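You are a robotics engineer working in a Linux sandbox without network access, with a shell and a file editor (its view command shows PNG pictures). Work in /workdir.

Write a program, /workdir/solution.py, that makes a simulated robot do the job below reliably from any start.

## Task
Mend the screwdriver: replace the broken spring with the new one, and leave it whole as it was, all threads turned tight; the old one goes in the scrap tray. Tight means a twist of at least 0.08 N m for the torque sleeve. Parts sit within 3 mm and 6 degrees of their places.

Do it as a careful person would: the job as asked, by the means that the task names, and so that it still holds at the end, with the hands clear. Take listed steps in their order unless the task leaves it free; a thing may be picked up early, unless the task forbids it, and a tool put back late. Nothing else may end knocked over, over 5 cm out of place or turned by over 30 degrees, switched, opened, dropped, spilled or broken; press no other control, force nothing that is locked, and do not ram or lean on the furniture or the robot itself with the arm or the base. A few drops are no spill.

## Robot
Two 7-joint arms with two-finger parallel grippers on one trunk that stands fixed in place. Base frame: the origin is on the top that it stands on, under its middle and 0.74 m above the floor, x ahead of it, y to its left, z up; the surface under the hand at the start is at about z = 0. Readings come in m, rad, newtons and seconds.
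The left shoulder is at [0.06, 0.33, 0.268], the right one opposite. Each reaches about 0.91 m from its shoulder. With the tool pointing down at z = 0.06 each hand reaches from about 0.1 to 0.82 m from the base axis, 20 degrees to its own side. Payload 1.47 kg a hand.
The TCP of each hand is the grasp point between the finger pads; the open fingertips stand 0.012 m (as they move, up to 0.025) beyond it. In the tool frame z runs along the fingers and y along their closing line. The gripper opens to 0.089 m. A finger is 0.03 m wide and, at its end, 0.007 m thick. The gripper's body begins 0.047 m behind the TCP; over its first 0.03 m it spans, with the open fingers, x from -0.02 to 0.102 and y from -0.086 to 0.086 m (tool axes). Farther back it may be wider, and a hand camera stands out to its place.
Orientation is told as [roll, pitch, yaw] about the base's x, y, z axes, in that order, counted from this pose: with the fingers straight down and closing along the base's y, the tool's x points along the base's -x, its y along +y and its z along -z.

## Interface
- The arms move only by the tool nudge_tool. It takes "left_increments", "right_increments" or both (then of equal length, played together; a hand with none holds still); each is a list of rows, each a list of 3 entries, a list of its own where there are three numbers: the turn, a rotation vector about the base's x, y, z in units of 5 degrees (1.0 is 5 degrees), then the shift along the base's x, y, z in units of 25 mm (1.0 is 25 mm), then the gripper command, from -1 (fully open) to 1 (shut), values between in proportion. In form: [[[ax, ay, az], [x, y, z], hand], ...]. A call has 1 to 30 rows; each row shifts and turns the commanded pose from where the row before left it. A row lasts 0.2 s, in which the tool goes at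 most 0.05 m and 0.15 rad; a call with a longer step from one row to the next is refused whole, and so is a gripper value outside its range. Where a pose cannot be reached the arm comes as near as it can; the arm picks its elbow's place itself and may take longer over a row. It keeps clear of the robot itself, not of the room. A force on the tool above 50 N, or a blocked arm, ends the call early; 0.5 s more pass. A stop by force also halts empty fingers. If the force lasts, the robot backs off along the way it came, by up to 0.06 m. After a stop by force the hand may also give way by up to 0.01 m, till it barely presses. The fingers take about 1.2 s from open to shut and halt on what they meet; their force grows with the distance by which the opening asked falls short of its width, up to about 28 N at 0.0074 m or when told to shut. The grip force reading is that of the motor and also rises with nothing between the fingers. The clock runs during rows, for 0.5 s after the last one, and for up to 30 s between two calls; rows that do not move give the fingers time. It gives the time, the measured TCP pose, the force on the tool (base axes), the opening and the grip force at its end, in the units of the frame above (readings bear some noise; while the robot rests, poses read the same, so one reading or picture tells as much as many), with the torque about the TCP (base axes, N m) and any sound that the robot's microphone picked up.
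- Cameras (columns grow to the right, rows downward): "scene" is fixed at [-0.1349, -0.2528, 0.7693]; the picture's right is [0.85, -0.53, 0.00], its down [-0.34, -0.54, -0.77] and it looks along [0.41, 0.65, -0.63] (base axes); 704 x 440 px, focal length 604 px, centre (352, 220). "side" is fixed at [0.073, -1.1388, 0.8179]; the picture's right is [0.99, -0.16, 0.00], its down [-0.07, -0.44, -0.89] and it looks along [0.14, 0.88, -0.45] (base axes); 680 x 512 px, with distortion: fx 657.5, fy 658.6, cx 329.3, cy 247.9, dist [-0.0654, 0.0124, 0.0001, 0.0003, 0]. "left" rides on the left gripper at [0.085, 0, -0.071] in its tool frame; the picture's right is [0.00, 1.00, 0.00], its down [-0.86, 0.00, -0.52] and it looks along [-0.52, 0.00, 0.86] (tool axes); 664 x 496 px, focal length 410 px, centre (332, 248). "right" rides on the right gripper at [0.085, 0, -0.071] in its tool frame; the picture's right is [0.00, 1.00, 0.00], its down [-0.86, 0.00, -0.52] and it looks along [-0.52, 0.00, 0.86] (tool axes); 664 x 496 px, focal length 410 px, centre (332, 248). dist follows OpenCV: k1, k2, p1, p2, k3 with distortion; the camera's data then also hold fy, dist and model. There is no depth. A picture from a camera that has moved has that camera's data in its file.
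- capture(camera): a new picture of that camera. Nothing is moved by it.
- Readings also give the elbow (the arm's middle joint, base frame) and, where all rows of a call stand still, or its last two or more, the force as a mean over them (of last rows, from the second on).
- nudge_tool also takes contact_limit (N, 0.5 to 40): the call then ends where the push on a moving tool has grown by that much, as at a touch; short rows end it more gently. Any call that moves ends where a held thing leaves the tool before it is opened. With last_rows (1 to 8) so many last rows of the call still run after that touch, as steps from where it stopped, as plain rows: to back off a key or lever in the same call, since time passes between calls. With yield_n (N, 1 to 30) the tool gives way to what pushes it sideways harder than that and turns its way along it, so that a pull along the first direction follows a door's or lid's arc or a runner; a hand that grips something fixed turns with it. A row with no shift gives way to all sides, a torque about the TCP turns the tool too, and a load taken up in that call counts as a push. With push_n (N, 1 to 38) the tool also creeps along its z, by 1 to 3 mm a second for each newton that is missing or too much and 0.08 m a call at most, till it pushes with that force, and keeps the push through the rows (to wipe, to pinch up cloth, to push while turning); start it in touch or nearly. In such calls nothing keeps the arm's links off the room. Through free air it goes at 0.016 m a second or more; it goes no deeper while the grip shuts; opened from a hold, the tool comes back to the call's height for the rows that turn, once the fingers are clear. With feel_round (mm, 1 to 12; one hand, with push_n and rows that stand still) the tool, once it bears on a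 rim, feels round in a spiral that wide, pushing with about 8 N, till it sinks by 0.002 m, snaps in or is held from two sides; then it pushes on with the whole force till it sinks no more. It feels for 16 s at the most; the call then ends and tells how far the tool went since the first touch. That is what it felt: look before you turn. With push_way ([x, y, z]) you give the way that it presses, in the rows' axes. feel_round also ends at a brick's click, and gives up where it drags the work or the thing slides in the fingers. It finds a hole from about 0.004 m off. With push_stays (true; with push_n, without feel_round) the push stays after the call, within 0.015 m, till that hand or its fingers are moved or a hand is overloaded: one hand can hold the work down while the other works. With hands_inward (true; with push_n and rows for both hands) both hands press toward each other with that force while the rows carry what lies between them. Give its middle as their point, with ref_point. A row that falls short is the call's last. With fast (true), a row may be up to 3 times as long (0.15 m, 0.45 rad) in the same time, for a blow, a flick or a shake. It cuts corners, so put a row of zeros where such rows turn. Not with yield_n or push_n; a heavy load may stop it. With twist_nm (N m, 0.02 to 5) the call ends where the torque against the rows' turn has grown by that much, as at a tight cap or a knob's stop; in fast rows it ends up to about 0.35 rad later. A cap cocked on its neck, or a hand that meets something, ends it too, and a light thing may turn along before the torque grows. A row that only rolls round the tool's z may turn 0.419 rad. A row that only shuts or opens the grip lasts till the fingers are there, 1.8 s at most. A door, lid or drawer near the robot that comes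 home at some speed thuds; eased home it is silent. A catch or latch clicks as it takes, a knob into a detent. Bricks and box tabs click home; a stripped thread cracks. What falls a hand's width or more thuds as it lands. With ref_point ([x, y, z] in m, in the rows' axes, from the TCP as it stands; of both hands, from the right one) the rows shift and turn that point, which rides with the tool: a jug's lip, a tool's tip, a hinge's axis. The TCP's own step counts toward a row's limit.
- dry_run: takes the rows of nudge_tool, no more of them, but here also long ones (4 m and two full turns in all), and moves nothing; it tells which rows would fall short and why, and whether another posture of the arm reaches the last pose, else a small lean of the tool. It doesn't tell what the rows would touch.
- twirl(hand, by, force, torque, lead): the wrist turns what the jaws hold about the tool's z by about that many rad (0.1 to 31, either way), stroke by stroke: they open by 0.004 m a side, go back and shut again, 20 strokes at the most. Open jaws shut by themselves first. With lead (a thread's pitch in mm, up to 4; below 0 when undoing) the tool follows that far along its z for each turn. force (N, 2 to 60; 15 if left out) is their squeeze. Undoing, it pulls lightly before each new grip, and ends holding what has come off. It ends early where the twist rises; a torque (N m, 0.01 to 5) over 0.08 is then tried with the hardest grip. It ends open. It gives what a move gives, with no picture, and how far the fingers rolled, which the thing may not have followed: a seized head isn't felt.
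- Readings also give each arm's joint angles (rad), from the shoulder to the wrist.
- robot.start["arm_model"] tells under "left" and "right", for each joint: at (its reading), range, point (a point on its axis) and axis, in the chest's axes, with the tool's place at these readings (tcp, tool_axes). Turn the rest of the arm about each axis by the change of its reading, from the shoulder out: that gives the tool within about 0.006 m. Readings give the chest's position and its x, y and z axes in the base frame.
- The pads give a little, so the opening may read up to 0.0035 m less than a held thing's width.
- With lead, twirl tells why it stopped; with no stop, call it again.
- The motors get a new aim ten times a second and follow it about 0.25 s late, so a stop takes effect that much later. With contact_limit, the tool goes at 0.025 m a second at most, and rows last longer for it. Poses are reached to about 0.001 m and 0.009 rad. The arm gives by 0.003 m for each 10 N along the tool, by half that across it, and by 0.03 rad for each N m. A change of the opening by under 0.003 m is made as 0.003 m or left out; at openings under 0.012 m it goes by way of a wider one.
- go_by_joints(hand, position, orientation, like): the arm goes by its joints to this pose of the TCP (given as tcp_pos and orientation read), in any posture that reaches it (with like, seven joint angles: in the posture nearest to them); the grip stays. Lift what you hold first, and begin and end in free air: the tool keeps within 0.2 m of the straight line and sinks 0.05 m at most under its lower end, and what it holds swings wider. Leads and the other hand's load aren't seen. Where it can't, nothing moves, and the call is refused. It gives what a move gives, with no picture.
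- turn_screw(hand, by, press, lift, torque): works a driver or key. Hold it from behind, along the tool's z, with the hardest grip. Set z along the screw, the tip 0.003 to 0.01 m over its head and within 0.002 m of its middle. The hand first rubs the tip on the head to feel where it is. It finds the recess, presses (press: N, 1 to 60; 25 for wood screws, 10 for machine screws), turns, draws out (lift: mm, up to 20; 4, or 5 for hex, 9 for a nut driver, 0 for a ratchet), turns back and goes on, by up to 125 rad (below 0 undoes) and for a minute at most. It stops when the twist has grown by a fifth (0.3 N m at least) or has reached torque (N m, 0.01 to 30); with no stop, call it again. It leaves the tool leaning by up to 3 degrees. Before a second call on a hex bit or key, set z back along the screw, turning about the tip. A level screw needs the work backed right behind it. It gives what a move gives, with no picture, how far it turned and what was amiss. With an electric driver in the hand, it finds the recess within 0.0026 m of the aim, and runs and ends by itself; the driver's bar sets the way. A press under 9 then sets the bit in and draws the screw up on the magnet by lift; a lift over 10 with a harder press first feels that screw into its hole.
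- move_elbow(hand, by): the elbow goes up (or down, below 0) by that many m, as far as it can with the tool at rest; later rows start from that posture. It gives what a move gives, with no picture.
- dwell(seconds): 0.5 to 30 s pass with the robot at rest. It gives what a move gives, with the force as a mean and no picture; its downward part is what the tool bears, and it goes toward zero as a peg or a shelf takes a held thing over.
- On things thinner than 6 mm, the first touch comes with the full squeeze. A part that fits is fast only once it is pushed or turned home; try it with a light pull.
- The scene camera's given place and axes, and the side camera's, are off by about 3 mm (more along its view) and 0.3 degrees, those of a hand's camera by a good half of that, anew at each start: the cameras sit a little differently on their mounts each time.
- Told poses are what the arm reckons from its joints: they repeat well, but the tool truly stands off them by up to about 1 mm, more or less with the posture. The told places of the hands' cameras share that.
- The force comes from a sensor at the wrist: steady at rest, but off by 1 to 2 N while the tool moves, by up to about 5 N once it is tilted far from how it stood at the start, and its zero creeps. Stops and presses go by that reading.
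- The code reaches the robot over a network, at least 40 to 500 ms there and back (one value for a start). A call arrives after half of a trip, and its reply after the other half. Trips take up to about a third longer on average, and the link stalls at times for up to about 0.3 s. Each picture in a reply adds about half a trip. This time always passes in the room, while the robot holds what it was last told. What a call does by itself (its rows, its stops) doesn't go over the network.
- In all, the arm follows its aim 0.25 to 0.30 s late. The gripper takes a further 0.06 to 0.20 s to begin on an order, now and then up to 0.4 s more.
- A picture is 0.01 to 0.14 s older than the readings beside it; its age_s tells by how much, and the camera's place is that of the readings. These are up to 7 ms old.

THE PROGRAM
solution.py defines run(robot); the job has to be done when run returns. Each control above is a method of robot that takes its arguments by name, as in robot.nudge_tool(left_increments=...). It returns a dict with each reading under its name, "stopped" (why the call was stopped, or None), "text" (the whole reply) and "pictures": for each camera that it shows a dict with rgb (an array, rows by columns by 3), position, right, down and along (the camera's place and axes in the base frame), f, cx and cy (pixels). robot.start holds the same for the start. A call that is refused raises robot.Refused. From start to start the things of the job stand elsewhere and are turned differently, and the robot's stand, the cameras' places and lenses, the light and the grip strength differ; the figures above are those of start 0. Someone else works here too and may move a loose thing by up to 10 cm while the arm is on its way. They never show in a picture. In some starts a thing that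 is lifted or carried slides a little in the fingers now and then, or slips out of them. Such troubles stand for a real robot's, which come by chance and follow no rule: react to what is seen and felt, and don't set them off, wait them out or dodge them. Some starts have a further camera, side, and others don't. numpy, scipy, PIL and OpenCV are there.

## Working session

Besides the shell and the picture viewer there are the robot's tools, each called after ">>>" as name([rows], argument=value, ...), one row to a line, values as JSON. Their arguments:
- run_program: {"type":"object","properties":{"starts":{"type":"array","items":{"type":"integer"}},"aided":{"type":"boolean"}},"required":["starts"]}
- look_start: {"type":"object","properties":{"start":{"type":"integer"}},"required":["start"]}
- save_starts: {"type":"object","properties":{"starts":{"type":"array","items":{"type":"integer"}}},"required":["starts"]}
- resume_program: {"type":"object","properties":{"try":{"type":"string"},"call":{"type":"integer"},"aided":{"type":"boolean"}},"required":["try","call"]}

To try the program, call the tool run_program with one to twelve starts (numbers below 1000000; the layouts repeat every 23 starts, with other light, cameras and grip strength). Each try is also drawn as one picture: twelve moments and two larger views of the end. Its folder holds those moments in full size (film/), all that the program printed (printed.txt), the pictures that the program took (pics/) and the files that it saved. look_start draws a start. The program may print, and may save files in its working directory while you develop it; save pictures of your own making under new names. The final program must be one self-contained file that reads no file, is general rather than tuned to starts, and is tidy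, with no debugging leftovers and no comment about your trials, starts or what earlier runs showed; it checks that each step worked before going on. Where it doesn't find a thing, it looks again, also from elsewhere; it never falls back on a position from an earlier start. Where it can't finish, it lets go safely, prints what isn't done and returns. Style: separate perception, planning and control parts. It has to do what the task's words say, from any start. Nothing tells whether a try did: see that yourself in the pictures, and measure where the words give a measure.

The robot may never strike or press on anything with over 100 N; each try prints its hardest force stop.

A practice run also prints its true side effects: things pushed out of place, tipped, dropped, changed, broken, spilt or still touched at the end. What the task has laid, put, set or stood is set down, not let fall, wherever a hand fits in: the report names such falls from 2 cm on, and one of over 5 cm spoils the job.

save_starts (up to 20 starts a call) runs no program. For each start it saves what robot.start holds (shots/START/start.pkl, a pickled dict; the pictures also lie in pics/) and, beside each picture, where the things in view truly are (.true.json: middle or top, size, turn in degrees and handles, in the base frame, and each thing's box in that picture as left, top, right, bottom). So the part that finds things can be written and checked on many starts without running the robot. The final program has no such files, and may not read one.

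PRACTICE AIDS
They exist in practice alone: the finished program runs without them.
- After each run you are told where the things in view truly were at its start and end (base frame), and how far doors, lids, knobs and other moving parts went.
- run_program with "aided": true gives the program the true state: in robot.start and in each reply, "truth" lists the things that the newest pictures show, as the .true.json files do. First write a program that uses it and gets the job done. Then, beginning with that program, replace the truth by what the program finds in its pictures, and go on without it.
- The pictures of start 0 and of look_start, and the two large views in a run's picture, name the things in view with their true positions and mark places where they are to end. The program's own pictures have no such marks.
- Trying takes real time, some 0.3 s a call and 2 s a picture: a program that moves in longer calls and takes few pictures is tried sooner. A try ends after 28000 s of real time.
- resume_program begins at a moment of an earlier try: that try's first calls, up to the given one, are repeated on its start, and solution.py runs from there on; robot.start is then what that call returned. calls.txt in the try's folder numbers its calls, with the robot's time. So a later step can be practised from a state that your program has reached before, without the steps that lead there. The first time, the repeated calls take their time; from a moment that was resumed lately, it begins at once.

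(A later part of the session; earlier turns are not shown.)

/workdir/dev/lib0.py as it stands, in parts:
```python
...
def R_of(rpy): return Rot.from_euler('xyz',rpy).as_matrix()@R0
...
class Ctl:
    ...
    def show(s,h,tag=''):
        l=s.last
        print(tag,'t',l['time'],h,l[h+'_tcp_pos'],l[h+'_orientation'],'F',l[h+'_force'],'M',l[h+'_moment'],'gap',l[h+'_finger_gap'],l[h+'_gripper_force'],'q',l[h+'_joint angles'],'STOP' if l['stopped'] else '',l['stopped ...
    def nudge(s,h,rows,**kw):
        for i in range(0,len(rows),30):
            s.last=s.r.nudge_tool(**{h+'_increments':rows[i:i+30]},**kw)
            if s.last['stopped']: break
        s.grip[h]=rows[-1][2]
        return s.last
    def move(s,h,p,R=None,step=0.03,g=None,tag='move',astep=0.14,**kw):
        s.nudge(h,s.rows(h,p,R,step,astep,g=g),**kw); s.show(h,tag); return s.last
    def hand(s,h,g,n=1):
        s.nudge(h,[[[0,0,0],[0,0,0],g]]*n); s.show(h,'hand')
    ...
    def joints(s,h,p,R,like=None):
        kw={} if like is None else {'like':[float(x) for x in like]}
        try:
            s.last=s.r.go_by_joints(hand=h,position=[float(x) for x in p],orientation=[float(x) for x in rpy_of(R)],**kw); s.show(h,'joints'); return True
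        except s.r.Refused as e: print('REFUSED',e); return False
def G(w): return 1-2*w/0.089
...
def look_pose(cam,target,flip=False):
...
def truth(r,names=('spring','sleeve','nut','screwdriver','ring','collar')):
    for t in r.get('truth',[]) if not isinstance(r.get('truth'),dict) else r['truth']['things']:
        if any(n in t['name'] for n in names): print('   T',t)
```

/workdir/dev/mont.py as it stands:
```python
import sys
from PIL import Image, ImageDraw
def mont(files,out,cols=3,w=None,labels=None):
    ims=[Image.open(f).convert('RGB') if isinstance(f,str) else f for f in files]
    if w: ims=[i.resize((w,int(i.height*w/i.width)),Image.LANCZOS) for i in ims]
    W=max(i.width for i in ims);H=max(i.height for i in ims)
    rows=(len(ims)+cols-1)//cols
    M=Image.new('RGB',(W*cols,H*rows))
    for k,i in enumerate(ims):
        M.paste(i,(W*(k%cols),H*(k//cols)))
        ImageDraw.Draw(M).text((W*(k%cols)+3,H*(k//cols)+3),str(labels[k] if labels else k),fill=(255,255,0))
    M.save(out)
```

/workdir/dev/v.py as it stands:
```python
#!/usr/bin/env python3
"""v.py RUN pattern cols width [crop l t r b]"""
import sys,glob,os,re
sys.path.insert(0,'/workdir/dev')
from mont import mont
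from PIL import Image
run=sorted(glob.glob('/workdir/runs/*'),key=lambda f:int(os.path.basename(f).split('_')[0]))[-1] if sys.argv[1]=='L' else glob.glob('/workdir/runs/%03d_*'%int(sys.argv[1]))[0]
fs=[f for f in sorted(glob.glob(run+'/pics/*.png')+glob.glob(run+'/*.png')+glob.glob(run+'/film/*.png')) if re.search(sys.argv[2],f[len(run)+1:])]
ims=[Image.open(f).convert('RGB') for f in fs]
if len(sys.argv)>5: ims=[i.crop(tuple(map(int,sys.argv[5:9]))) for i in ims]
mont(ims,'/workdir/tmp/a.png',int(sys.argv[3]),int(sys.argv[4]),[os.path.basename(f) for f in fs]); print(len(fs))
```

>>> resume_program(try="004_start0", call=14, aided=true)

```text
start 0: the program ran to its end; ended at 233 s after 10 calls; force stops 0; side effects: cl sleeve is still touched; picture: runs/005_start0/film.png
truly, at the start (base frame, m): new spring middle [0.177, 0.221, 0.01], turned 125.0 degrees; torque sleeve middle [0.2, 0.31, 0.174], turned -90.0 degrees; scrap tray top [0.18, 0.47, 0.004], turned -90.0 degrees; clutch leaflet middle [0.445, 0.242, 0.133], turned -74.0 degrees; purple and green fan jig middle [0.349, -0.113, 0.031], turned -90.0 degrees; wide white plug middle [0.202, -0.109, 0.005], turned -90.0 degrees; cordless screwdriver middle [0.2, 0.31, 0.114], turned -90.0 degrees; narrow white plug middle [0.201, -0.156, 0.005], turned -90.0 degrees
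truly, at the end (base frame, m): new spring middle [0.177, 0.221, 0.01], turned 125.0 degrees; thrust ring middle [0.201, 0.31, 0.189], turned -91.0 degrees; torque sleeve middle [0.201, 0.309, 0.285], turned -135.0 degrees; broken spring middle [0.201, 0.31, 0.174], turned -91.0 degrees; scrap tray top [0.18, 0.47, 0.004], turned -90.0 degrees; cordless screwdriver middle [0.2, 0.31, 0.114], turned -90.0 degrees; clutch leaflet middle [0.445, 0.242, 0.133], turned -74.0 degrees; scrap tray middle [0.18, 0.47, 0.015], turned -90.0 degrees; wide white plug middle [0.202, -0.109, 0.005], turned -90.0 degrees; purple and green fan jig middle [0.349, -0.113, 0.031], turned -90.0 degrees; white charging lead middle [0.079, -0.132, 0.002]; narrow white plug middle [0.201, -0.156, 0.005], turned -90.0 degrees
'fingers rolled': -13.614, 'strokes': 5}
   T {'name': 'torque sleeve', 'centre': [0.2, 0.31, 0.178], 'size': [0.036, 0.036, 0.045], 'yaw': 142.0, 'tilt': 0, 'foot_top_z': [0.156, 0.201]}
twirl t 177.6 left [0.1998, 0.3107, 0.1773] [-0.002, 0.009, -0.937] F [0.5, -0.2, 0.4] M [0.05, 0.07, 0.01] gap 0.0889 0.1 q [0.014, -1.407, 0.108, 3.035, 0.101, 1.518, 2.229]   {'fingers rolled': -0.506, 'strokes': 4}
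   T {'name': 'torque sleeve', 'centre': [0.2, 0.31, 0.178], 'size': [0.036, 0.036, 0.045], 'yaw': 172.0, 'tilt': 0, 'foot_top_z': [0.156, 0.201]}
twirl t 225.2 left [0.2008, 0.309, 0.1846] [-0.003, 0.002, -1.281] F [0.6, -0.2, -0.4] M [0.05, 0.09, 0.0] gap 0.0348 28.1 q [-0.271, -1.45, 0.314, 3.0, 0.311, 1.59, 1.634] STOP it has come off its thread and is still held {'fingers rolled': -9.076, 'strokes': 4}
   T {'name': 'torque sleeve', 'centre': [0.201, 0.309, 0.185], 'size': [0.036, 0.036, 0.045], 'yaw': -29.0, 'tilt': 1, 'foot_top_z': [0.163, 0.208]}
ht_joint angles: [2.812, -0.73, -1.627, 2.302, -1.897, 0.169, -2.04]
right_elbow: [0.264, -0.3441, 0.4849]
chest position: [-0.0001, -0.0001, 0.268]
chest axes: [[1.0, 0.0, 0.0], [0.0, 1.0, 0.0], [0.0, 0.0, 1.0]]
fingers rolled: -9.076
strokes: 4
stopped: it has come off its thread and is still held
move t 229.6 left [0.2008, 0.309, 0.2751] [-0.003, 0.002, -1.281] F [0.3, 0.0, -0.2] M [0.01, 0.04, 0.01] gap 0.0348 27.8 q [-0.241, -1.3, 0.183, 2.716, 0.178, 1.723, 1.696]   {"left joints allow a turn about the tool's z of": [6.283, -1.745]}
move t 233.1 left [0.2013, 0.3091, 0.2848] [0.004, -0.004, -3.138] F [0.4, -0.2, -0.4] M [0.04, 0.05, 0.01] gap 0.0348 28.1 q [0.48, -1.276, -0.155, 2.684, -0.147, 1.728, 0.414]   {"left joints allow a turn about the tool's z of": [5.411, -3.491]}
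   T {'name': 'new spring', 'centre': [0.177, 0.221, 0.01], 'size': [0.021, 0.02, 0.02], 'yaw': 125.0, 'tilt': 0, 'foot_top_z': [0.0, 0.02]}
   T {'name': 'thrust ring', 'centre': [0.201, 0.31, 0.189], 'size': [0.024, 0.023, 0.009], 'yaw': -91.0, 'tilt': 0, 'foot_top_z': [0.184, 0.193]}
   T {'name': 'torque sleeve', 'centre': [0.201, 0.309, 0.286], 'size': [0.036, 0.036, 0.045], 'yaw': -135.0, 'tilt': 1, 'foot_top_z': [0.263, 0.308]}
   T {'name': 'broken spring', 'centre': [0.201, 0.31, 0.174], 'size': [0.021, 0.02, 0.02], 'yaw': -91.0, 'tilt': 0, 'foot_top_z': [0.164, 0.184]}
   T {'name': 'cordless screwdriver', 'centre': [0.2, 0.31, 0.114], 'size': [0.05, 0.042, 0.211], 'yaw': -90.0, 'tilt': 0, 'foot_top_z': [0.008, 0.219]}
```

```bash
cd /workdir; head -3 runs/005_start0/printed.txt; cat runs/005_start0/calls.txt | tail -12; ls runs/005_start0/pics; python3 -c "
import sys;sys.path.insert(0,'dev')
from mont import *
import glob
f=sorted(glob.glob('runs/005_start0/pics/*.png'))
mont([Image.open(f[-2]).crop((232,130,432,400)).resize((700,945),Image.LANCZOS),Image.open(f[-1]).crop((150,0,517,496)).resize((700,945),Image.LANCZOS)],'tmp/a.png',2)
"
```

```text
twirl t 101.2 left [0.2, 0.3105, 0.1865] [0.0, 0.005, -1.173] F [0.5, 0.0, 0.1] M [0.03, 0.06, 0.0] gap 0.0539 0.0 q [-0.33, -1.475, 0.346, 2.991, 0.34, 1.616, 1.689]   {'fingers rolled': -13.614, 'strokes': 5}
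   T {'name': 'torque sleeve', 'centre': [0.2, 0.31, 0.178], 'size': [0.036, 0.036, 0.045], 'yaw': 142.0, 'tilt': 0, 'foot_top_z': [0.156, 0.201]}
twirl t 177.6 left [0.1998, 0.3107, 0.1773] [-0.002, 0.009, -0.937] F [0.5, -0.2, 0.4] M [0.05, 0.07, 0.01] gap 0.0889 0.1 q [0.014, -1.407, 0.108, 3.035, 0.101, 1.518, 2.229]   {'fingers rolled': -0.506, 'strokes': 4}
13 37.3 s capture
14 37.5 s capture
15 101.2 s twirl
16 101.4 s capture
17 177.6 s twirl
18 177.7 s capture
19 225.2 s twirl
20 225.3 s capture
21 229.6 s nudge_tool
22 233.1 s nudge_tool
23 233.2 s capture
24 233.4 s capture
018_right.json
018_right.png
021_right.json
021_right.png
024_right.json
024_right.png
027_right.json
027_right.png
030_right.json
030_right.png
031_left.json
031_left.png
```

View /workdir/tmp/a.png

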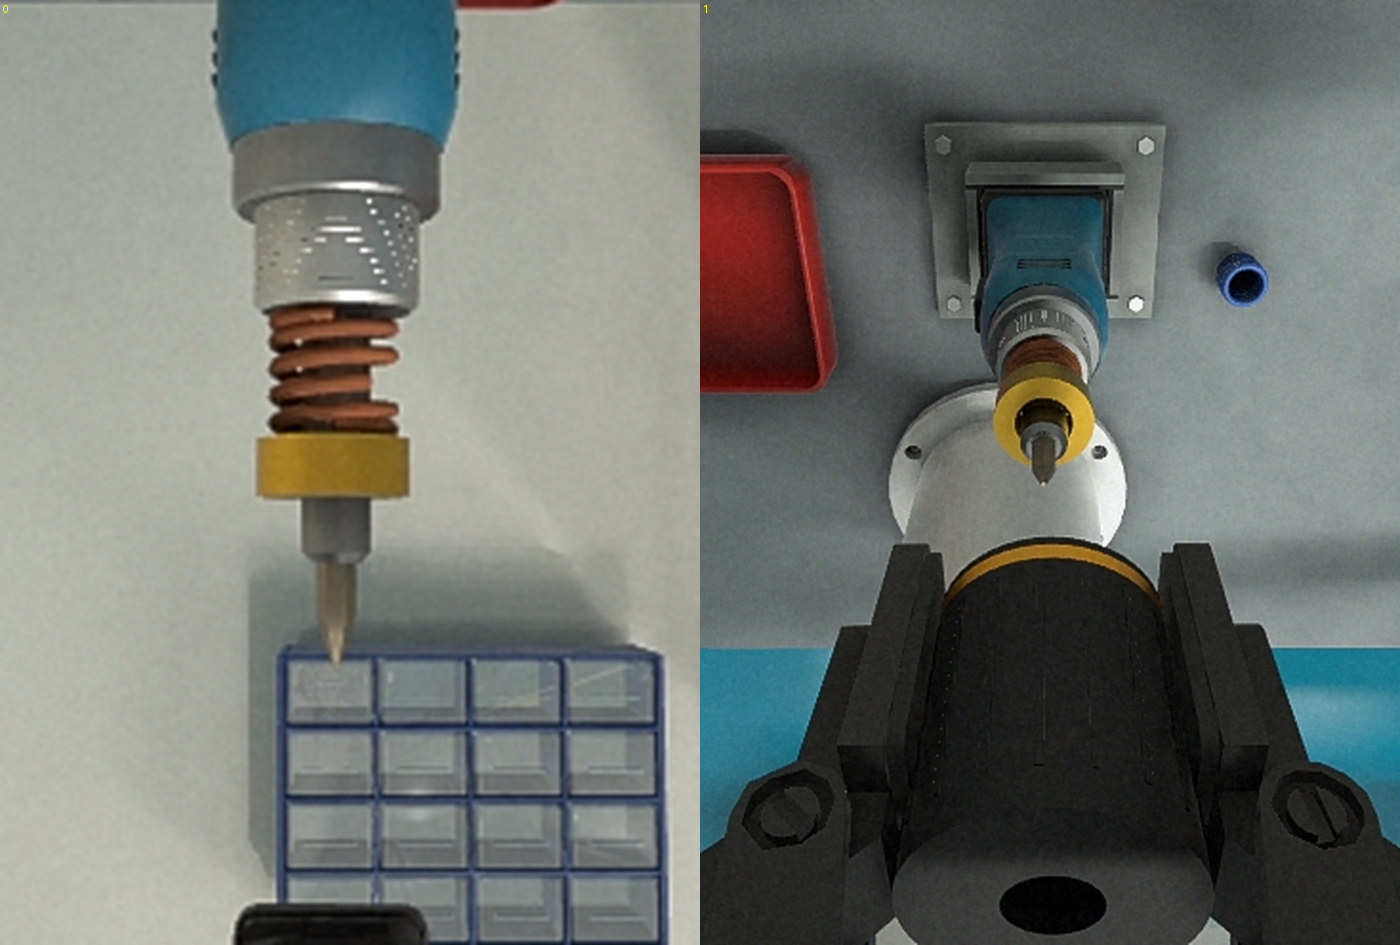

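```bash
cd /workdir/dev; cat >> lib0.py <<'E'
import builtins
_log=open('log.txt','w')
def print(*a,**k): builtins.print(*a,file=_log,flush=True)
def brief(s,h,tag=''):
    l=s.last
    print(tag,l['time'],l[h+'_tcp_pos'],l[h+'_orientation'],'F',l.get(h+'_mean force',l[h+'_force']),'M',l[h+'_moment'],'g',l[h+'_finger_gap'],l[h+'_gripper_force'],'q',np.round(l[h+'_joint angles'],1).tolist(),l['stopped'] or '', [v for k,v in l.items() if not k.startswith(('left_','right_','chest')) and k not in('time','text','pictures','stopped','truth','arm_model')])
Ctl.show=brief
E
cat > exp1.py <<'E'
def run(robot):
    c=Ctl(robot); h='left'
    c.move('right',[0.25,-0.05,0.42])
    c.joints('left',[0.2,0.31,0.30],R_of([0,0,np.pi]),[0,-1.3,0,2.7,0,1.7,0])
    p,R=look_pose(np.array([0.2,0.05,0.2]),[0.2,0.31,0.18])
    c.joints('right',p+[0,-0.05,0.05],R); c.move('right',p)
    c.move('left',[0.2,0.31,0.24],g=G(0.048))
    c.move('left',[0.2,0.31,0.186],contact_limit=8)
    robot.capture(camera='left');robot.capture(camera='right')
    c.hand(h,1,3)
    robot.capture(camera='left');robot.capture(camera='right')
    Z=[[0,0,0],[0,0,0],1]
    for d in ([0,1,0],[0,-1,0],[0,-1,0],[0,1,0],[1,0,0],[-1,0,0],[-1,0,0],[1,0,0],[0,0,1],[0,0,1],[0,0,1]):
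        c.nudge(h,[[[0,0,0],list(np.array(d)/25),1],Z,Z,Z]); c.show(h,str(d))
    truth(robot.capture(camera='right'))
    c.nudge(h,[[[0,0,0],[0,0,-3/25],1],Z,Z,Z]); c.show(h)
    def roll(a,g,lead=0):
        n=int(np.ceil(abs(a)/0.14))
        c.nudge(h,[[[0,0,np.degrees(a)/5/n],[0,0,a/2/np.pi*lead/25/n],g]]*n); c.show(h,'roll')
    op=G(0.046)
    c.hand(h,op); roll(-1,op)
    for i in range(15):
        c.hand(h,1); roll(2,1,1.5)
        if i>=10:
            c.nudge(h,[[[0,0,0],[0,0,1/25],1],Z,Z,Z]); c.show(h,'pull')
            c.nudge(h,[[[0,0,0],[0,0,-1/25],1],Z,Z,Z]); c.show(h,'back')
        c.hand(h,op); roll(-2,op)
        if i>=10: truth(robot.capture(camera='right'),('sleeve',))
E
cat lib0.py exp1.py > ../solution.py
```

```text
(no output)
```

>>> run_program(starts=[0], aided=true)

```text
start 0: the program ran to its end; ended at 202 s after 101 calls; force stops 0; side effects: none; picture: runs/006_start0/film.png
truly, at the start (base frame, m): new spring middle [0.177, 0.221, 0.01], turned 125.0 degrees; torque sleeve middle [0.2, 0.31, 0.174], turned -90.0 degrees; scrap tray top [0.18, 0.47, 0.004], turned -90.0 degrees; clutch leaflet middle [0.445, 0.242, 0.133], turned -74.0 degrees; purple and green fan jig middle [0.349, -0.113, 0.031], turned -90.0 degrees; wide white plug middle [0.202, -0.109, 0.005], turned -90.0 degrees; cordless screwdriver middle [0.2, 0.31, 0.114], turned -90.0 degrees; narrow white plug middle [0.201, -0.156, 0.005], turned -90.0 degrees
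truly, at the end (base frame, m): new spring middle [0.177, 0.221, 0.01], turned 125.0 degrees; torque sleeve middle [0.2, 0.31, 0.18], turned -172.0 degrees; scrap tray top [0.18, 0.47, 0.004], turned -90.0 degrees; cordless screwdriver middle [0.2, 0.31, 0.114], turned -89.0 degrees; scrap tray middle [0.18, 0.47, 0.015], turned -90.0 degrees; clutch leaflet middle [0.445, 0.242, 0.133], turned -74.0 degrees; wide white plug middle [0.202, -0.109, 0.005], turned -90.0 degrees; purple and green fan jig middle [0.349, -0.113, 0.031], turned -90.0 degrees; narrow white plug middle [0.201, -0.156, 0.005], turned -90.0 degrees; white charging lead middle [0.079, -0.132, 0.002]
```

```bash
cd /workdir; cat runs/006*/log.txt | sed 's/, /,/g' | awk 'NR<=32 || NR>=60' | cut -c1-210
```

```text
move 1.4 [0.2498,-0.05,0.4203] [0.002,-0.003,0.0] F [0.0,0.0,0.4] M [-0.01,0.01,0.0] g 0.0889 0.0 q [0.9,-0.4,0.1,1.9,0.0,1.7,-2.2]  [[6.109,-1.047]]
joints 4.0 [0.1997,0.3099,0.3] [-0.002,-0.003,-3.14] F [0.0,0.2,0.0] M [-0.03,0.01,0.01] g 0.0889 0.2 q [0.0,-1.2,0.1,2.6,0.1,1.7,0.0]  []
joints 6.6 [0.1994,0.1069,0.2772] [-0.002,-0.951,1.573] F [-0.2,0.1,0.0] M [-0.01,-0.01,-0.02] g 0.0889 0.0 q [2.3,-1.0,-1.2,2.6,-1.5,0.4,-2.5]  []
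move 7.9 [0.2006,0.1582,0.2279] [-0.002,-0.951,1.571] F [-0.1,0.0,0.1] M [-0.02,-0.01,-0.01] g 0.0889 0.1 q [2.6,-1.0,-1.5,2.5,-1.9,0.3,-2.2]  [[5.585,-2.443]]
move 9.1 [0.1999,0.3096,0.2402] [-0.003,0.0,-3.142] F [0.3,0.1,0.0] M [-0.03,0.04,0.01] g 0.0475 0.0 q [0.0,-1.3,0.1,2.8,0.1,1.6,0.0]  [[1.396,-1.222]]
move 11.9 [0.2,0.3101,0.1857] [-0.003,0.0,-3.142] F [0.1,0.0,0.2] M [0.0,0.03,0.0] g 0.0475 0.1 q [0.0,-1.4,0.1,3.0,0.1,1.5,0.0]  [[2.618,-1.396]]
hand 14.2 [0.2,0.3101,0.186] [-0.001,0.0,-3.14] F [0.14,-0.25,0.33] M [0.0,0.05,0.0] g 0.0361 27.9 q [0.0,-1.4,0.1,3.0,0.1,1.5,0.0]  [[2.618,-1.571]]
[0,1,0] 16.0 [0.2,0.3114,0.1861] [0.001,0.002,-3.14] F [0.83,-1.46,0.71] M [-0.18,0.0,0.02] g 0.0361 27.4 q [0.0,-1.4,0.1,3.0,0.1,1.5,0.0]  [[2.618,-1.571]]
[0,-1,0] 17.4 [0.1996,0.3104,0.1859] [-0.001,0.002,-3.14] F [1.13,-0.46,0.4] M [0.0,-0.02,0.01] g 0.0361 27.9 q [0.0,-1.4,0.1,3.0,0.1,1.5,0.0]  [[2.618,-1.571]]
[0,-1,0] 18.9 [0.1999,0.3096,0.186] [-0.005,0.0,-3.142] F [0.56,1.74,0.48] M [0.05,0.03,0.0] g 0.0361 27.7 q [0.0,-1.4,0.1,3.0,0.1,1.5,0.1]  [[2.618,-1.571]]
[0,1,0] 20.3 [0.2,0.31,0.1859] [-0.004,0.0,-3.142] F [0.28,1.53,0.42] M [-0.02,0.04,0.0] g 0.0361 28.2 q [0.0,-1.4,0.1,3.0,0.1,1.5,0.0]  [[2.618,-1.571]]
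[1,0,0] 21.8 [0.2005,0.3106,0.1861] [0.0,-0.002,-3.139] F [-0.85,-0.8,0.66] M [-0.11,0.08,0.02] g 0.0361 27.7 q [0.0,-1.4,0.1,3.0,0.1,1.5,0.0]  [[2.618,-1.571]]
[-1,0,0] 23.2 [0.2004,0.3104,0.186] [-0.002,0.0,-3.141] F [-0.71,-0.71,0.4] M [-0.08,0.07,0.01] g 0.0361 28.1 q [0.0,-1.4,0.1,3.0,0.1,1.5,0.0]  [[2.618,-1.571]]
[-1,0,0] 24.6 [0.1993,0.31,0.186] [-0.003,0.005,-3.14] F [1.43,0.67,0.28] M [0.03,-0.09,0.02] g 0.0361 28.5 q [0.0,-1.4,0.1,3.0,0.1,1.5,0.0]  [[2.618,-1.396]]
[1,0,0] 26.1 [0.1997,0.31,0.186] [-0.004,0.002,-3.14] F [1.27,0.21,0.39] M [0.03,-0.01,0.01] g 0.0361 27.9 q [0.0,-1.4,0.1,3.0,0.1,1.5,0.0]  [[2.618,-1.571]]
[0,0,1] 27.5 [0.1997,0.31,0.186] [-0.004,0.002,-3.14] F [0.85,-0.11,-2.0] M [0.02,0.0,0.01] g 0.0361 27.6 q [0.0,-1.4,0.1,3.0,0.1,1.5,0.0]  [[2.618,-1.396]]
[0,0,1] 29.0 [0.1996,0.3101,0.1862] [-0.002,0.0,-3.14] F [0.42,0.04,-4.68] M [0.0,0.03,0.02] g 0.0361 27.8 q [0.0,-1.4,0.1,3.0,0.1,1.5,0.0]  [[2.618,-1.396]]
[0,0,1] 30.4 [0.1994,0.3103,0.1866] [-0.002,0.0,-3.14] F [0.29,0.08,-5.01] M [0.0,0.03,0.01] g 0.0361 28.4 q [0.0,-1.4,0.1,3.0,0.1,1.5,0.0]  [[2.618,-1.396]]
   T {'name': 'new spring','centre': [0.177,0.221,0.01],'size': [0.021,0.02,0.02],'yaw': 125.0,'tilt': 0,'foot_top_z': [0.0,0.02]}
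   T {'name': 'torque sleeve','centre': [0.199,0.31,0.175],'size': [0.036,0.036,0.045],'yaw': -90.0,'tilt': 0,'foot_top_z': [0.152,0.198]}
   T {'name': 'cordless screwdriver','centre': [0.199,0.31,0.114],'size': [0.05,0.042,0.211],'yaw': -90.0,'tilt': 0,'foot_top_z': [0.009,0.22]}
 32.1 [0.1998,0.3102,0.186] [-0.004,0.0,-3.142] F [0.73,0.5,0.72] M [-0.03,0.09,0.0] g 0.0361 27.7 q [0.0,-1.4,0.1,3.0,0.1,1.5,0.0]  [[2.618,-1.571]]
hand 33.3 [0.1998,0.3102,0.1859] [-0.002,0.002,-3.142] F [0.59,0.27,0.64] M [-0.04,0.07,0.01] g 0.046 0.1 q [0.0,-1.4,0.1,3.0,0.1,1.5,0.0]  [[2.618,-1.396]]
roll 35.6 [0.1999,0.3107,0.1857] [-0.005,0.002,2.144] F [0.2,0.1,0.7] M [-0.02,0.05,-0.01] g 0.046 0.1 q [0.3,-1.4,-0.2,3.0,-0.2,1.5,-0.7]  [[1.571,-2.269]]
hand 37.4 [0.1997,0.3105,0.1856] [-0.006,0.002,2.145] F [-0.11,0.04,0.9] M [-0.03,0.06,0.01] g 0.0361 26.5 q [0.3,-1.4,-0.1,3.0,-0.2,1.5,-0.7]  [[1.571,-2.443]]
roll 41.0 [0.2002,0.3102,0.1862] [-0.004,0.0,-2.138] F [-0.6,-1.2,0.3] M [-0.16,0.12,0.01] g 0.0361 26.9 q [-0.3,-1.5,0.3,3.0,0.3,1.6,0.8]  [[3.665,-0.524]]
hand 42.2 [0.2002,0.3105,0.1851] [-0.004,0.0,-2.14] F [0.07,-0.1,0.51] M [-0.01,0.06,0.02] g 0.046 0.0 q [-0.3,-1.5,0.3,3.0,0.3,1.6,0.8]  [[3.665,-0.349]]
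roll 45.9 [0.2001,0.3107,0.1856] [0.002,0.005,2.142] F [0.6,0.0,0.1] M [0.0,0.08,0.0] g 0.046 0.0 q [0.3,-1.4,-0.2,3.0,-0.2,1.5,-0.7]  [[1.571,-2.269]]
hand 47.4 [0.2,0.3106,0.1855] [0.002,0.003,2.143] F [0.29,-0.06,0.39] M [-0.03,0.07,0.01] g 0.0356 27.8 q [0.3,-1.4,-0.2,3.0,-0.2,1.5,-0.7]  [[1.571,-2.443]]
roll 51.0 [0.1996,0.31,0.1861] [0.002,0.003,-2.143] F [0.5,0.5,0.2] M [-0.02,0.07,0.02] g 0.0356 28.2 q [-0.3,-1.5,0.3,3.0,0.3,1.6,0.8]  [[3.665,-0.524]]
hand 52.2 [0.1995,0.3101,0.186] [0.002,0.003,-2.143] F [0.44,0.01,0.24] M [0.0,0.06,0.01] g 0.0455 0.1 q [-0.3,-1.5,0.3,3.0,0.3,1.6,0.8]  [[3.665,-0.349]]
roll 56.0 [0.1994,0.31,0.1859] [-0.002,-0.005,2.14] F [0.6,0.1,0.1] M [-0.02,0.08,0.01] g 0.0455 0.1 q [0.3,-1.4,-0.2,3.0,-0.2,1.5,-0.7]  [[1.571,-2.269]]
roll 125.9 [0.2003,0.3108,0.1856] [0.0,0.004,2.138] F [0.3,-0.8,0.1] M [0.13,0.03,0.0] g 0.046 0.0 q [0.3,-1.4,-0.2,3.0,-0.2,1.5,-0.7]  [[1.571,-2.269]]
hand 127.3 [0.2002,0.3106,0.1858] [-0.002,0.004,2.14] F [-0.11,-0.85,0.28] M [0.13,0.02,-0.02] g 0.0356 27.9 q [0.3,-1.4,-0.2,3.0,-0.2,1.5,-0.7]  [[1.571,-2.443]]
roll 130.9 [0.2002,0.31,0.1863] [-0.003,-0.002,-2.141] F [-0.6,-1.7,1.0] M [-0.03,0.14,0.02] g 0.0356 27.4 q [-0.3,-1.5,0.3,3.0,0.3,1.6,0.8]  [[3.665,-0.524]]
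hand 132.0 [0.2,0.3105,0.1853] [-0.003,-0.002,-2.143] F [0.1,-0.68,0.52] M [0.07,0.03,0.01] g 0.0455 0.0 q [-0.3,-1.5,0.3,3.0,0.3,1.6,0.8]  [[3.665,-0.349]]
roll 135.6 [0.2001,0.3107,0.1856] [0.002,0.003,2.143] F [0.4,-0.5,0.5] M [0.1,0.05,0.01] g 0.0455 0.1 q [0.3,-1.4,-0.2,3.0,-0.2,1.5,-0.7]  [[1.571,-2.269]]
hand 136.9 [0.2,0.3106,0.1855] [0.002,0.003,2.143] F [0.01,-0.66,0.73] M [0.1,0.05,-0.01] g 0.0361 27.8 q [0.3,-1.4,-0.2,3.0,-0.2,1.5,-0.7]  [[1.571,-2.443]]
roll 140.5 [0.2001,0.3105,0.1861] [0.0,0.0,-2.143] F [-0.5,-1.5,0.6] M [-0.05,0.12,0.01] g 0.0361 27.9 q [-0.3,-1.5,0.3,3.0,0.3,1.6,0.8]  [[3.665,-0.524]]
pull 142.0 [0.1999,0.3104,0.186] [0.0,0.0,-2.142] F [0.25,-0.44,-2.28] M [0.04,0.03,0.0] g 0.0361 27.4 q [-0.3,-1.5,0.3,3.0,0.3,1.6,0.8]  [[3.665,-0.524]]
back 143.4 [0.1999,0.3102,0.186] [0.0,0.0,-2.142] F [-0.17,-0.67,0.18] M [0.02,0.06,0.0] g 0.0361 28.5 q [-0.3,-1.5,0.3,3.0,0.3,1.6,0.8]  [[3.665,-0.524]]
hand 144.7 [0.1999,0.3103,0.1859] [0.0,0.0,-2.143] F [0.27,-0.2,0.11] M [0.03,0.07,0.0] g 0.046 0.0 q [-0.3,-1.5,0.3,3.0,0.3,1.6,0.8]  [[3.665,-0.349]]
roll 148.3 [0.2002,0.3107,0.186] [0.0,-0.002,2.142] F [0.6,-0.5,0.2] M [0.09,0.08,0.0] g 0.046 0.1 q [0.3,-1.4,-0.2,3.0,-0.2,1.5,-0.7]  [[1.571,-2.269]]
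   T {'name': 'torque sleeve','centre': [0.2,0.31,0.18],'size': [0.036,0.036,0.045],'yaw': 91.0,'tilt': 0,'foot_top_z': [0.157,0.202]}
hand 149.9 [0.2001,0.3105,0.1861] [0.0,-0.002,2.143] F [0.08,-0.8,0.45] M [0.06,0.06,0.0] g 0.0361 28.0 q [0.3,-1.4,-0.2,3.0,-0.2,1.5,-0.7]  [[1.571,-2.443]]
roll 153.6 [0.1999,0.31,0.1865] [-0.002,0.0,-2.138] F [-0.2,0.3,2.8] M [0.06,0.11,0.03] g 0.0361 27.9 q [-0.3,-1.5,0.3,3.0,0.3,1.6,0.8]  [[3.665,-0.524]]
pull 155.0 [0.1998,0.3101,0.1865] [-0.002,0.0,-2.142] F [0.55,-0.2,0.52] M [0.04,0.08,0.02] g 0.0361 28.0 q [-0.3,-1.5,0.3,3.0,0.3,1.6,0.8]  [[3.665,-0.524]]
back 156.5 [0.1998,0.3101,0.1865] [-0.002,0.0,-2.142] F [0.5,-0.17,0.38] M [0.04,0.08,0.02] g 0.0361 28.0 q [-0.3,-1.5,0.3,3.0,0.3,1.6,0.8]  [[3.665,-0.524]]
hand 157.7 [0.1999,0.3101,0.1854] [-0.002,0.0,-2.142] F [0.39,-0.28,0.51] M [0.07,0.06,0.01] g 0.046 0.0 q [-0.3,-1.5,0.3,3.0,0.3,1.6,0.8]  [[3.665,-0.349]]
roll 161.4 [0.2003,0.3108,0.1856] [0.002,-0.003,2.143] F [0.1,-0.5,0.3] M [0.09,0.01,0.01] g 0.046 0.1 q [0.3,-1.4,-0.2,3.0,-0.2,1.5,-0.7]  [[1.571,-2.269]]
   T {'name': 'torque sleeve','centre': [0.2,0.31,0.18],'size': [0.036,0.036,0.045],'yaw': -155.0,'tilt': 0,'foot_top_z': [0.158,0.203]}
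hand 163.3 [0.2001,0.3106,0.1857] [0.001,-0.003,2.145] F [-0.46,-0.77,0.58] M [0.11,0.0,0.01] g 0.0356 27.7 q [0.3,-1.4,-0.2,3.0,-0.2,1.5,-0.7]  [[1.571,-2.443]]
roll 167.0 [0.2,0.3105,0.186] [-0.002,0.0,-2.138] F [-0.1,-1.2,0.4] M [0.05,0.09,0.0] g 0.0356 28.1 q [-0.3,-1.5,0.3,3.0,0.3,1.6,0.8]  [[3.665,-0.524]]
pull 168.4 [0.2002,0.3102,0.1869] [-0.003,0.002,-2.141] F [0.44,-0.82,-0.13] M [0.09,0.11,0.01] g 0.0356 27.8 q [-0.3,-1.5,0.3,3.0,0.3,1.6,0.8]  [[3.665,-0.524]]
back 169.9 [0.2,0.31,0.1859] [-0.002,0.002,-2.141] F [0.76,-0.44,0.28] M [0.05,0.11,0.0] g 0.0356 28.1 q [-0.3,-1.5,0.3,3.0,0.3,1.6,0.8]  [[3.665,-0.524]]
hand 171.1 [0.2,0.31,0.1859] [-0.002,0.002,-2.141] F [0.79,-0.32,0.03] M [0.05,0.11,0.01] g 0.0455 0.1 q [-0.3,-1.5,0.3,3.0,0.3,1.6,0.8]  [[3.665,-0.349]]
roll 174.8 [0.2002,0.3104,0.1858] [0.002,-0.002,2.14] F [0.5,-0.5,0.4] M [0.1,0.06,0.01] g 0.0455 0.1 q [0.3,-1.4,-0.2,3.0,-0.2,1.5,-0.7]  [[1.571,-2.269]]
   T {'name': 'torque sleeve','centre': [0.2,0.31,0.18],'size': [0.036,0.036,0.045],'yaw': -41.0,'tilt': 0,'foot_top_z': [0.158,0.203]}
hand 176.4 [0.2001,0.3105,0.1856] [0.002,-0.003,2.143] F [0.42,-0.61,0.38] M [0.11,0.06,0.02] g 0.0348 28.2 q [0.3,-1.4,-0.2,3.0,-0.2,1.5,-0.7]  [[1.571,-2.618]]
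roll 180.1 [0.2,0.3099,0.1856] [-0.002,-0.003,-2.138] F [0.6,-0.3,0.2] M [0.06,0.08,0.0] g 0.0348 27.8 q [-0.3,-1.5,0.3,3.0,0.3,1.6,0.8]  [[3.665,-0.524]]
pull 181.5 [0.2,0.3099,0.1864] [-0.002,-0.004,-2.141] F [0.68,-0.29,-0.33] M [0.05,0.1,0.01] g 0.0348 28.0 q [-0.3,-1.4,0.3,3.0,0.3,1.6,0.8]  [[3.665,-0.524]]
back 183.0 [0.2,0.3099,0.1856] [-0.002,-0.004,-2.141] F [0.47,-0.37,0.51] M [0.09,0.03,0.01] g 0.0348 27.9 q [-0.3,-1.5,0.3,3.0,0.3,1.6,0.8]  [[3.665,-0.524]]
hand 184.2 [0.2,0.3099,0.1855] [-0.002,-0.004,-2.141] F [0.44,-0.35,0.21] M [0.07,0.06,0.01] g 0.046 0.0 q [-0.3,-1.5,0.3,3.0,0.3,1.6,0.8]  [[3.665,-0.349]]
roll 187.8 [0.1998,0.3104,0.1858] [0.0,0.0,2.138] F [0.2,0.0,-0.1] M [0.03,0.02,0.01] g 0.046 0.1 q [0.4,-1.4,-0.2,3.0,-0.2,1.5,-0.7]  [[1.571,-2.269]]
   T {'name': 'torque sleeve','centre': [0.2,0.31,0.18],'size': [0.036,0.036,0.045],'yaw': 73.0,'tilt': 0,'foot_top_z': [0.158,0.203]}
hand 190.0 [0.1997,0.3107,0.1855] [0.0,0.0,2.14] F [0.29,-0.38,-0.1] M [0.07,0.05,0.02] g 0.0352 27.7 q [0.3,-1.4,-0.2,3.0,-0.2,1.6,-0.7]  [[1.571,-2.443]]
roll 193.7 [0.1999,0.3099,0.1857] [-0.003,0.0,-2.138] F [0.2,-1.2,0.3] M [0.06,0.12,0.01] g 0.0352 27.5 q [-0.3,-1.5,0.3,3.0,0.3,1.6,0.8]  [[3.665,-0.524]]
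pull 195.1 [0.1996,0.3099,0.1863] [-0.003,0.0,-2.14] F [0.41,-0.74,0.02] M [0.04,0.1,0.0] g 0.0352 28.6 q [-0.3,-1.5,0.3,3.0,0.3,1.6,0.8]  [[3.665,-0.524]]
back 196.6 [0.1999,0.3098,0.1854] [-0.003,0.0,-2.14] F [0.29,-0.29,0.27] M [0.03,0.04,0.01] g 0.0352 28.0 q [-0.3,-1.5,0.3,3.0,0.3,1.6,0.8]  [[3.665,-0.524]]
hand 197.8 [0.1999,0.3098,0.1854] [-0.003,0.0,-2.14] F [0.37,-0.09,0.03] M [0.02,0.06,0.01] g 0.0464 0.1 q [-0.3,-1.5,0.3,3.0,0.3,1.6,0.8]  [[3.665,-0.349]]
roll 201.4 [0.2,0.3107,0.1859] [0.0,0.003,2.141] F [0.3,-0.5,0.3] M [0.09,0.03,0.0] g 0.0464 0.2 q [0.3,-1.4,-0.2,3.0,-0.2,1.5,-0.7]  [[1.571,-2.269]]
   T {'name': 'torque sleeve','centre': [0.2,0.31,0.18],'size': [0.036,0.036,0.045],'yaw': -172.0,'tilt': 0,'foot_top_z': [0.158,0.203]}
```

```bash
cd /workdir/dev; cat > exp1.py <<'E'
def run(robot):
    c=Ctl(robot); h='left'; D=[]
    def snap(*cams):
        for cam in cams:
            r=robot.capture(camera=cam); D.append(r)
    c.move('right',[0.25,-0.15,0.42])
    c.joints('left',[0.28,0.25,0.33],R_of([0,0,np.pi]),[0.3,-1.0,0,2.4,0,1.7,0])
    p,R=look_pose(np.array([0.28,-0.12,0.42]),[0.28,0.25,0.42],True)
    if not c.joints('right',p,R):
        p,R=look_pose(np.array([0.28,-0.12,0.42]),[0.28,0.25,0.42]); c.joints('right',p,R)
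    c.hand(h,G(0.036))
    snap('right','scene','side','left')
    c.move(h,[0.28,0.25,0.33],R_of([0,0,np.pi/2]))
    snap('right')
    c.hand(h,G(0.02)); snap('right','left')
    c.hand(h,G(0.05)); snap('right')
    c.hand(h,G(0.089)); snap('right')
    c.joints('right',[0.3,-0.25,0.42],R_of([0,0,0]),[0.3,-0.4,0,1.9,0,1.7,-2.6])
    c.hand(h,G(0.036))
    c.move(h,[0.17,0.11,0.33],R_of([0,0,2.1]))
    c.move(h,[0.17,0.11,0.035]); snap('scene','side','left')
    c.move(h,[0.17,0.11,0.015],contact_limit=3,step=0.001)
    c.move(h,[0.17,0.11,0.035],g=G(0.02))
    c.move(h,[0.17,0.11,0.015],contact_limit=3,step=0.001)
    c.move(h,[0.17,0.11,0.035])
    pickle.dump(D,open('D.pkl','wb'))
E
cat lib0.py exp1.py > ../solution.py
```

```text
(no output)
```

>>> run_program(starts=[14,22], aided=true)

```text
start 14: the program ran to its end; ended at 46 s after 29 calls; force stops 0; side effects: none; picture: runs/007_start14/film.png
truly, at the start (base frame, m): new spring middle [0.318, 0.379, 0.01], turned -7.0 degrees; torque sleeve middle [0.2, 0.31, 0.174], turned -90.0 degrees; scrap tray top [0.18, 0.47, 0.004], turned -90.0 degrees; clutch leaflet middle [0.489, 0.293, 0.133], turned -90.0 degrees; purple and green fan jig middle [0.349, -0.113, 0.031], turned -90.0 degrees; cordless screwdriver middle [0.2, 0.31, 0.114], turned -90.0 degrees
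truly, at the end (base frame, m): new spring middle [0.318, 0.379, 0.01], turned -7.0 degrees; torque sleeve middle [0.2, 0.31, 0.174], turned -90.0 degrees; scrap tray top [0.18, 0.47, 0.004], turned -90.0 degrees; cordless screwdriver middle [0.2, 0.31, 0.114], turned -90.0 degrees; wide white plug middle [0.202, -0.109, 0.005], turned -90.0 degrees; white charging lead middle [0.079, -0.132, 0.002]; narrow white plug middle [0.201, -0.157, 0.005], turned -90.0 degrees; purple and green fan jig middle [0.349, -0.113, 0.031], turned -90.0 degrees; wide red plug middle [0.202, -0.244, 0.005], turned -90.0 degrees; scrap tray middle [0.18, 0.47, 0.015], turned -90.0 degrees; clutch leaflet middle [0.489, 0.293, 0.133], turned -90.0 degrees; ageing supply middle [0.33, -0.335, 0.038], turned -90.0 degrees; channel chart middle [0.541, -0.335, 0.133], turned -90.0 degrees

start 22: the program ran to its end; ended at 51 s after 29 calls; force stops 0; side effects: none; picture: runs/007_start22/film.png
truly, at the start (base frame, m): new spring middle [0.302, 0.372, 0.01], turned -153.0 degrees; torque sleeve middle [0.2, 0.31, 0.174], turned -90.0 degrees; scrap tray top [0.18, 0.47, 0.004], turned -90.0 degrees; purple and green fan jig middle [0.349, -0.113, 0.031], turned -90.0 degrees
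truly, at the end (base frame, m): new spring middle [0.302, 0.372, 0.01], turned -153.0 degrees; torque sleeve middle [0.2, 0.31, 0.174], turned -90.0 degrees; scrap tray top [0.18, 0.47, 0.004], turned -90.0 degrees; cordless screwdriver middle [0.2, 0.31, 0.114], turned -90.0 degrees; wide white plug middle [0.202, -0.109, 0.005], turned -90.0 degrees; white charging lead middle [0.079, -0.132, 0.002]; narrow white plug middle [0.201, -0.157, 0.005], turned -90.0 degrees; purple and green fan jig middle [0.349, -0.113, 0.031], turned -90.0 degrees; clutch leaflet middle [0.46, 0.3, 0.133], turned -96.0 degrees; wide red plug middle [0.202, -0.244, 0.005], turned -90.0 degrees; scrap tray middle [0.18, 0.47, 0.015], turned -90.0 degrees; ageing supply middle [0.33, -0.335, 0.038], turned -90.0 degrees; channel chart middle [0.541, -0.335, 0.133], turned -90.0 degrees
```

```bash
cd /workdir; ls -l --time-style=full-iso runs/00[78]*/{log.txt,solution.py}; cat runs/007*/log.txt | sed 's/, /,/g' | cut -c1-260; dev/v.py 7 'pics/0(0[1-9]|[1-9].)_(right|scene|side)' 3 600
```

```text
-rw-r--r-- 1 agent agent 3257 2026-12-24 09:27:54.914669770 +0000 runs/007_start14/log.txt
-rw-r--r-- 1 agent agent 5633 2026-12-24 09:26:42.868035774 +0000 runs/007_start14/solution.py
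-rw-r--r-- 1 agent agent 3295 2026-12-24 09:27:57.450338048 +0000 runs/007_start22/log.txt
-rw-r--r-- 1 agent agent 5633 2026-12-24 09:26:42.719758393 +0000 runs/007_start22/solution.py
move 2.7 [0.2502,-0.1501,0.4191] [0.002,-0.003,-0.002] F [0.1,0.6,0.1] M [-0.1,0.02,0.0] g 0.0888 0.1 q [0.8,-0.7,0.0,2.1,0.0,1.7,-2.4]  [[6.283,-2.094]]
joints 5.5 [0.28,0.25,0.3294] [0.002,0.0,3.138] F [0.0,-0.1,0.3] M [0.01,0.0,0.0] g 0.0888 0.1 q [0.2,-0.9,0.1,2.4,0.1,1.6,0.2]  []
REFUSED it found no way there; nothing moved
joints 11.2 [0.28,-0.0154,0.4555] [0.007,-1.027,1.564] F [-1.3,-0.1,0.1] M [0.01,-0.11,-0.2] g 0.0888 0.1 q [0.1,-0.8,0.2,2.4,1.2,1.3,1.7]  []
hand 12.9 [0.28,0.2502,0.3303] [0.003,-0.002,-3.142] F [0.01,0.13,0.22] M [-0.01,0.0,0.0] g 0.0351 0.1 q [0.1,-0.9,0.1,2.4,0.1,1.6,0.2]  [[5.236,-3.491]]
move 17.3 [0.2799,0.2499,0.3299] [-0.002,0.004,1.571] F [0.0,0.0,0.2] M [0.01,0.0,0.02] g 0.0351 0.0 q [0.6,-0.9,-0.2,2.4,-0.1,1.6,-1.1]  [[3.665,-5.061]]
hand 19.0 [0.28,0.2499,0.33] [-0.002,0.004,1.573] F [0.01,0.0,0.12] M [0.0,-0.01,0.02] g 0.0204 0.0 q [0.6,-0.9,-0.2,2.4,-0.1,1.6,-1.1]  [[3.665,-5.061]]
hand 21.1 [0.28,0.2499,0.33] [-0.002,0.004,1.573] F [0.08,-0.01,0.13] M [0.0,0.0,0.02] g 0.0504 0.0 q [0.6,-0.9,-0.2,2.4,-0.1,1.6,-1.1]  [[3.665,-5.061]]
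hand 23.0 [0.28,0.2499,0.33] [-0.002,0.004,1.573] F [0.08,0.0,0.14] M [0.0,0.0,0.02] g 0.0888 0.1 q [0.6,-0.9,-0.2,2.4,-0.1,1.6,-1.1]  [[3.665,-5.061]]
joints 29.2 [0.3001,-0.2499,0.4202] [-0.002,-0.003,0.0] F [0.2,0.5,0.0] M [-0.07,0.03,0.0] g 0.0888 0.0 q [0.5,-0.7,-0.1,2.1,-0.1,1.8,-2.7]  []
hand 31.0 [0.28,0.2499,0.3299] [-0.002,0.004,1.573] F [0.05,-0.03,0.13] M [0.0,-0.01,0.02] g 0.036 0.0 q [0.6,-0.9,-0.2,2.4,-0.1,1.6,-1.1]  [[3.665,-5.061]]
move 33.1 [0.1695,0.1099,0.3296] [-0.002,-0.005,2.096] F [-0.1,0.0,0.2] M [-0.03,-0.01,0.0] g 0.036 0.1 q [0.6,-0.9,0.3,2.4,0.2,1.6,-0.2]  [[4.363,-4.189]]
move 35.8 [0.1707,0.1109,0.0349] [0.002,-0.003,2.098] F [-0.1,0.1,0.0] M [0.0,0.0,0.01] g 0.036 0.0 q [0.6,-0.4,0.6,3.0,0.5,0.5,-0.3]  [[3.84,-0.873]]
move 40.1 [0.1714,0.1099,0.0244] [0.0,0.0,2.098] F [-0.2,-0.2,1.7] M [0.01,-0.07,0.01] g 0.036 0.2 q [0.6,-0.3,0.7,3.0,0.5,0.4,-0.2] stopped in row 12 (left hand): the force on the tool changed by as much as was asked; the commanded pose now lies on the row's 
move 41.7 [0.17,0.1109,0.035] [0.0,0.0,2.098] F [0.2,-0.1,0.2] M [0.02,0.01,0.0] g 0.02 0.0 q [0.6,-0.4,0.6,3.0,0.5,0.5,-0.3]  [[3.84,-0.873]]
move 44.8 [0.17,0.11,0.0252] [0.0,0.0,2.098] F [-0.1,0.2,0.9] M [0.01,0.01,0.01] g 0.02 0.0 q [0.6,-0.3,0.6,3.0,0.5,0.4,-0.2] stopped in row 12 (left hand): the force on the tool changed by as much as was asked; the commanded pose now lies on the row's line,as
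move 45.8 [0.17,0.1104,0.0347] [0.0,0.0,2.098] F [0.0,0.1,0.1] M [-0.01,0.0,0.0] g 0.02 0.1 q [0.6,-0.4,0.6,3.0,0.5,0.5,-0.3]  [[3.84,-0.873]]
move 2.4 [0.2501,-0.15,0.4196] [0.0,0.0,0.0] F [0.1,0.0,0.0] M [0.01,0.01,0.0] g 0.0889 0.0 q [0.8,-0.7,-0.0,2.1,-0.0,1.7,-2.4]  [[6.283,-2.094]]
joints 5.3 [0.2801,0.2497,0.33] [0.002,-0.002,3.138] F [0.3,-0.4,-0.1] M [0.06,0.04,0.0] g 0.0889 0.0 q [0.1,-0.9,0.1,2.4,0.1,1.6,0.2]  []
REFUSED it found no way there; nothing moved
joints 11.3 [0.2804,-0.0153,0.4559] [0.002,-1.026,1.574] F [0.5,0.4,-0.1] M [-0.01,0.02,0.04] g 0.0889 0.0 q [0.1,-0.8,0.2,2.4,1.2,1.3,1.7]  []
hand 13.2 [0.2801,0.2498,0.3303] [0.0,0.0,3.141] F [0.59,-0.19,-0.22] M [0.03,0.07,0.0] g 0.0359 0.2 q [0.1,-0.9,0.1,2.4,0.1,1.6,0.2]  [[5.236,-3.491]]
move 18.8 [0.2806,0.2504,0.3298] [0.002,0.003,1.567] F [0.3,-0.1,-0.4] M [0.02,0.04,0.0] g 0.0359 0.0 q [0.6,-0.9,-0.2,2.4,-0.1,1.6,-1.1]  [[3.665,-5.061]]
hand 20.9 [0.2806,0.2503,0.3298] [0.002,0.004,1.571] F [0.22,0.01,-0.42] M [0.01,0.04,0.0] g 0.0199 0.0 q [0.6,-0.9,-0.2,2.4,-0.1,1.6,-1.1]  [[3.665,-5.061]]
hand 23.7 [0.2806,0.2503,0.3297] [0.002,0.004,1.571] F [0.25,0.06,-0.4] M [-0.02,0.04,0.0] g 0.0499 0.0 q [0.6,-0.9,-0.2,2.4,-0.1,1.6,-1.1]  [[3.665,-5.061]]
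hand 26.2 [0.2806,0.2503,0.3297] [0.002,0.004,1.571] F [0.28,0.05,-0.37] M [-0.01,0.03,0.0] g 0.0889 0.0 q [0.6,-0.9,-0.2,2.4,-0.1,1.6,-1.1]  [[3.665,-5.061]]
joints 32.8 [0.3,-0.2498,0.42] [-0.002,0.0,-0.004] F [-0.1,-0.1,0.1] M [0.02,-0.01,0.0] g 0.0889 0.1 q [0.5,-0.7,-0.1,2.1,-0.1,1.8,-2.7]  []
hand 34.7 [0.2806,0.2503,0.3297] [0.002,0.004,1.571] F [0.22,0.03,-0.31] M [0.0,0.02,0.0] g 0.0359 0.2 q [0.6,-0.9,-0.2,2.4,-0.1,1.6,-1.1]  [[3.665,-5.061]]
move 37.0 [0.1691,0.1097,0.331] [-0.005,-0.002,2.103] F [0.4,0.2,-0.3] M [-0.03,0.06,0.0] g 0.0359 0.1 q [0.6,-0.9,0.3,2.4,0.2,1.6,-0.2]  [[4.363,-4.189]]
move 39.9 [0.17,0.1095,0.0344] [-0.003,-0.003,2.1] F [0.0,0.1,0.0] M [-0.01,0.01,0.0] g 0.0359 0.0 q [0.6,-0.4,0.7,3.0,0.5,0.5,-0.2]  [[3.84,-0.873]]
move 44.8 [0.1706,0.1098,0.0247] [-0.004,-0.001,2.102] F [0.2,-0.1,0.2] M [0.0,0.04,0.0] g 0.0359 0.0 q [0.6,-0.3,0.7,3.0,0.5,0.4,-0.2] stopped in row 12 (left hand): the force on the tool changed by as much as was asked; the commanded pose now lies on the row
move 46.5 [0.1698,0.1102,0.035] [-0.004,-0.001,2.102] F [0.1,-0.3,-0.3] M [0.04,0.02,-0.01] g 0.0199 0.1 q [0.6,-0.4,0.6,3.0,0.5,0.5,-0.2]  [[3.84,-0.873]]
move 49.7 [0.17,0.1097,0.0256] [-0.004,-0.001,2.102] F [0.0,0.0,0.5] M [0.02,0.03,0.0] g 0.0199 0.1 q [0.6,-0.3,0.7,3.0,0.5,0.4,-0.2] stopped in row 12 (left hand): the force on the tool changed by as much as was asked; the commanded pose now lies on the row's
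move 50.8 [0.1698,0.11,0.0345] [-0.004,0.0,2.102] F [-0.1,0.1,-0.4] M [0.0,0.0,0.0] g 0.0199 0.0 q [0.6,-0.4,0.6,3.0,0.5,0.5,-0.2]  [[3.84,-0.873]]
9
```

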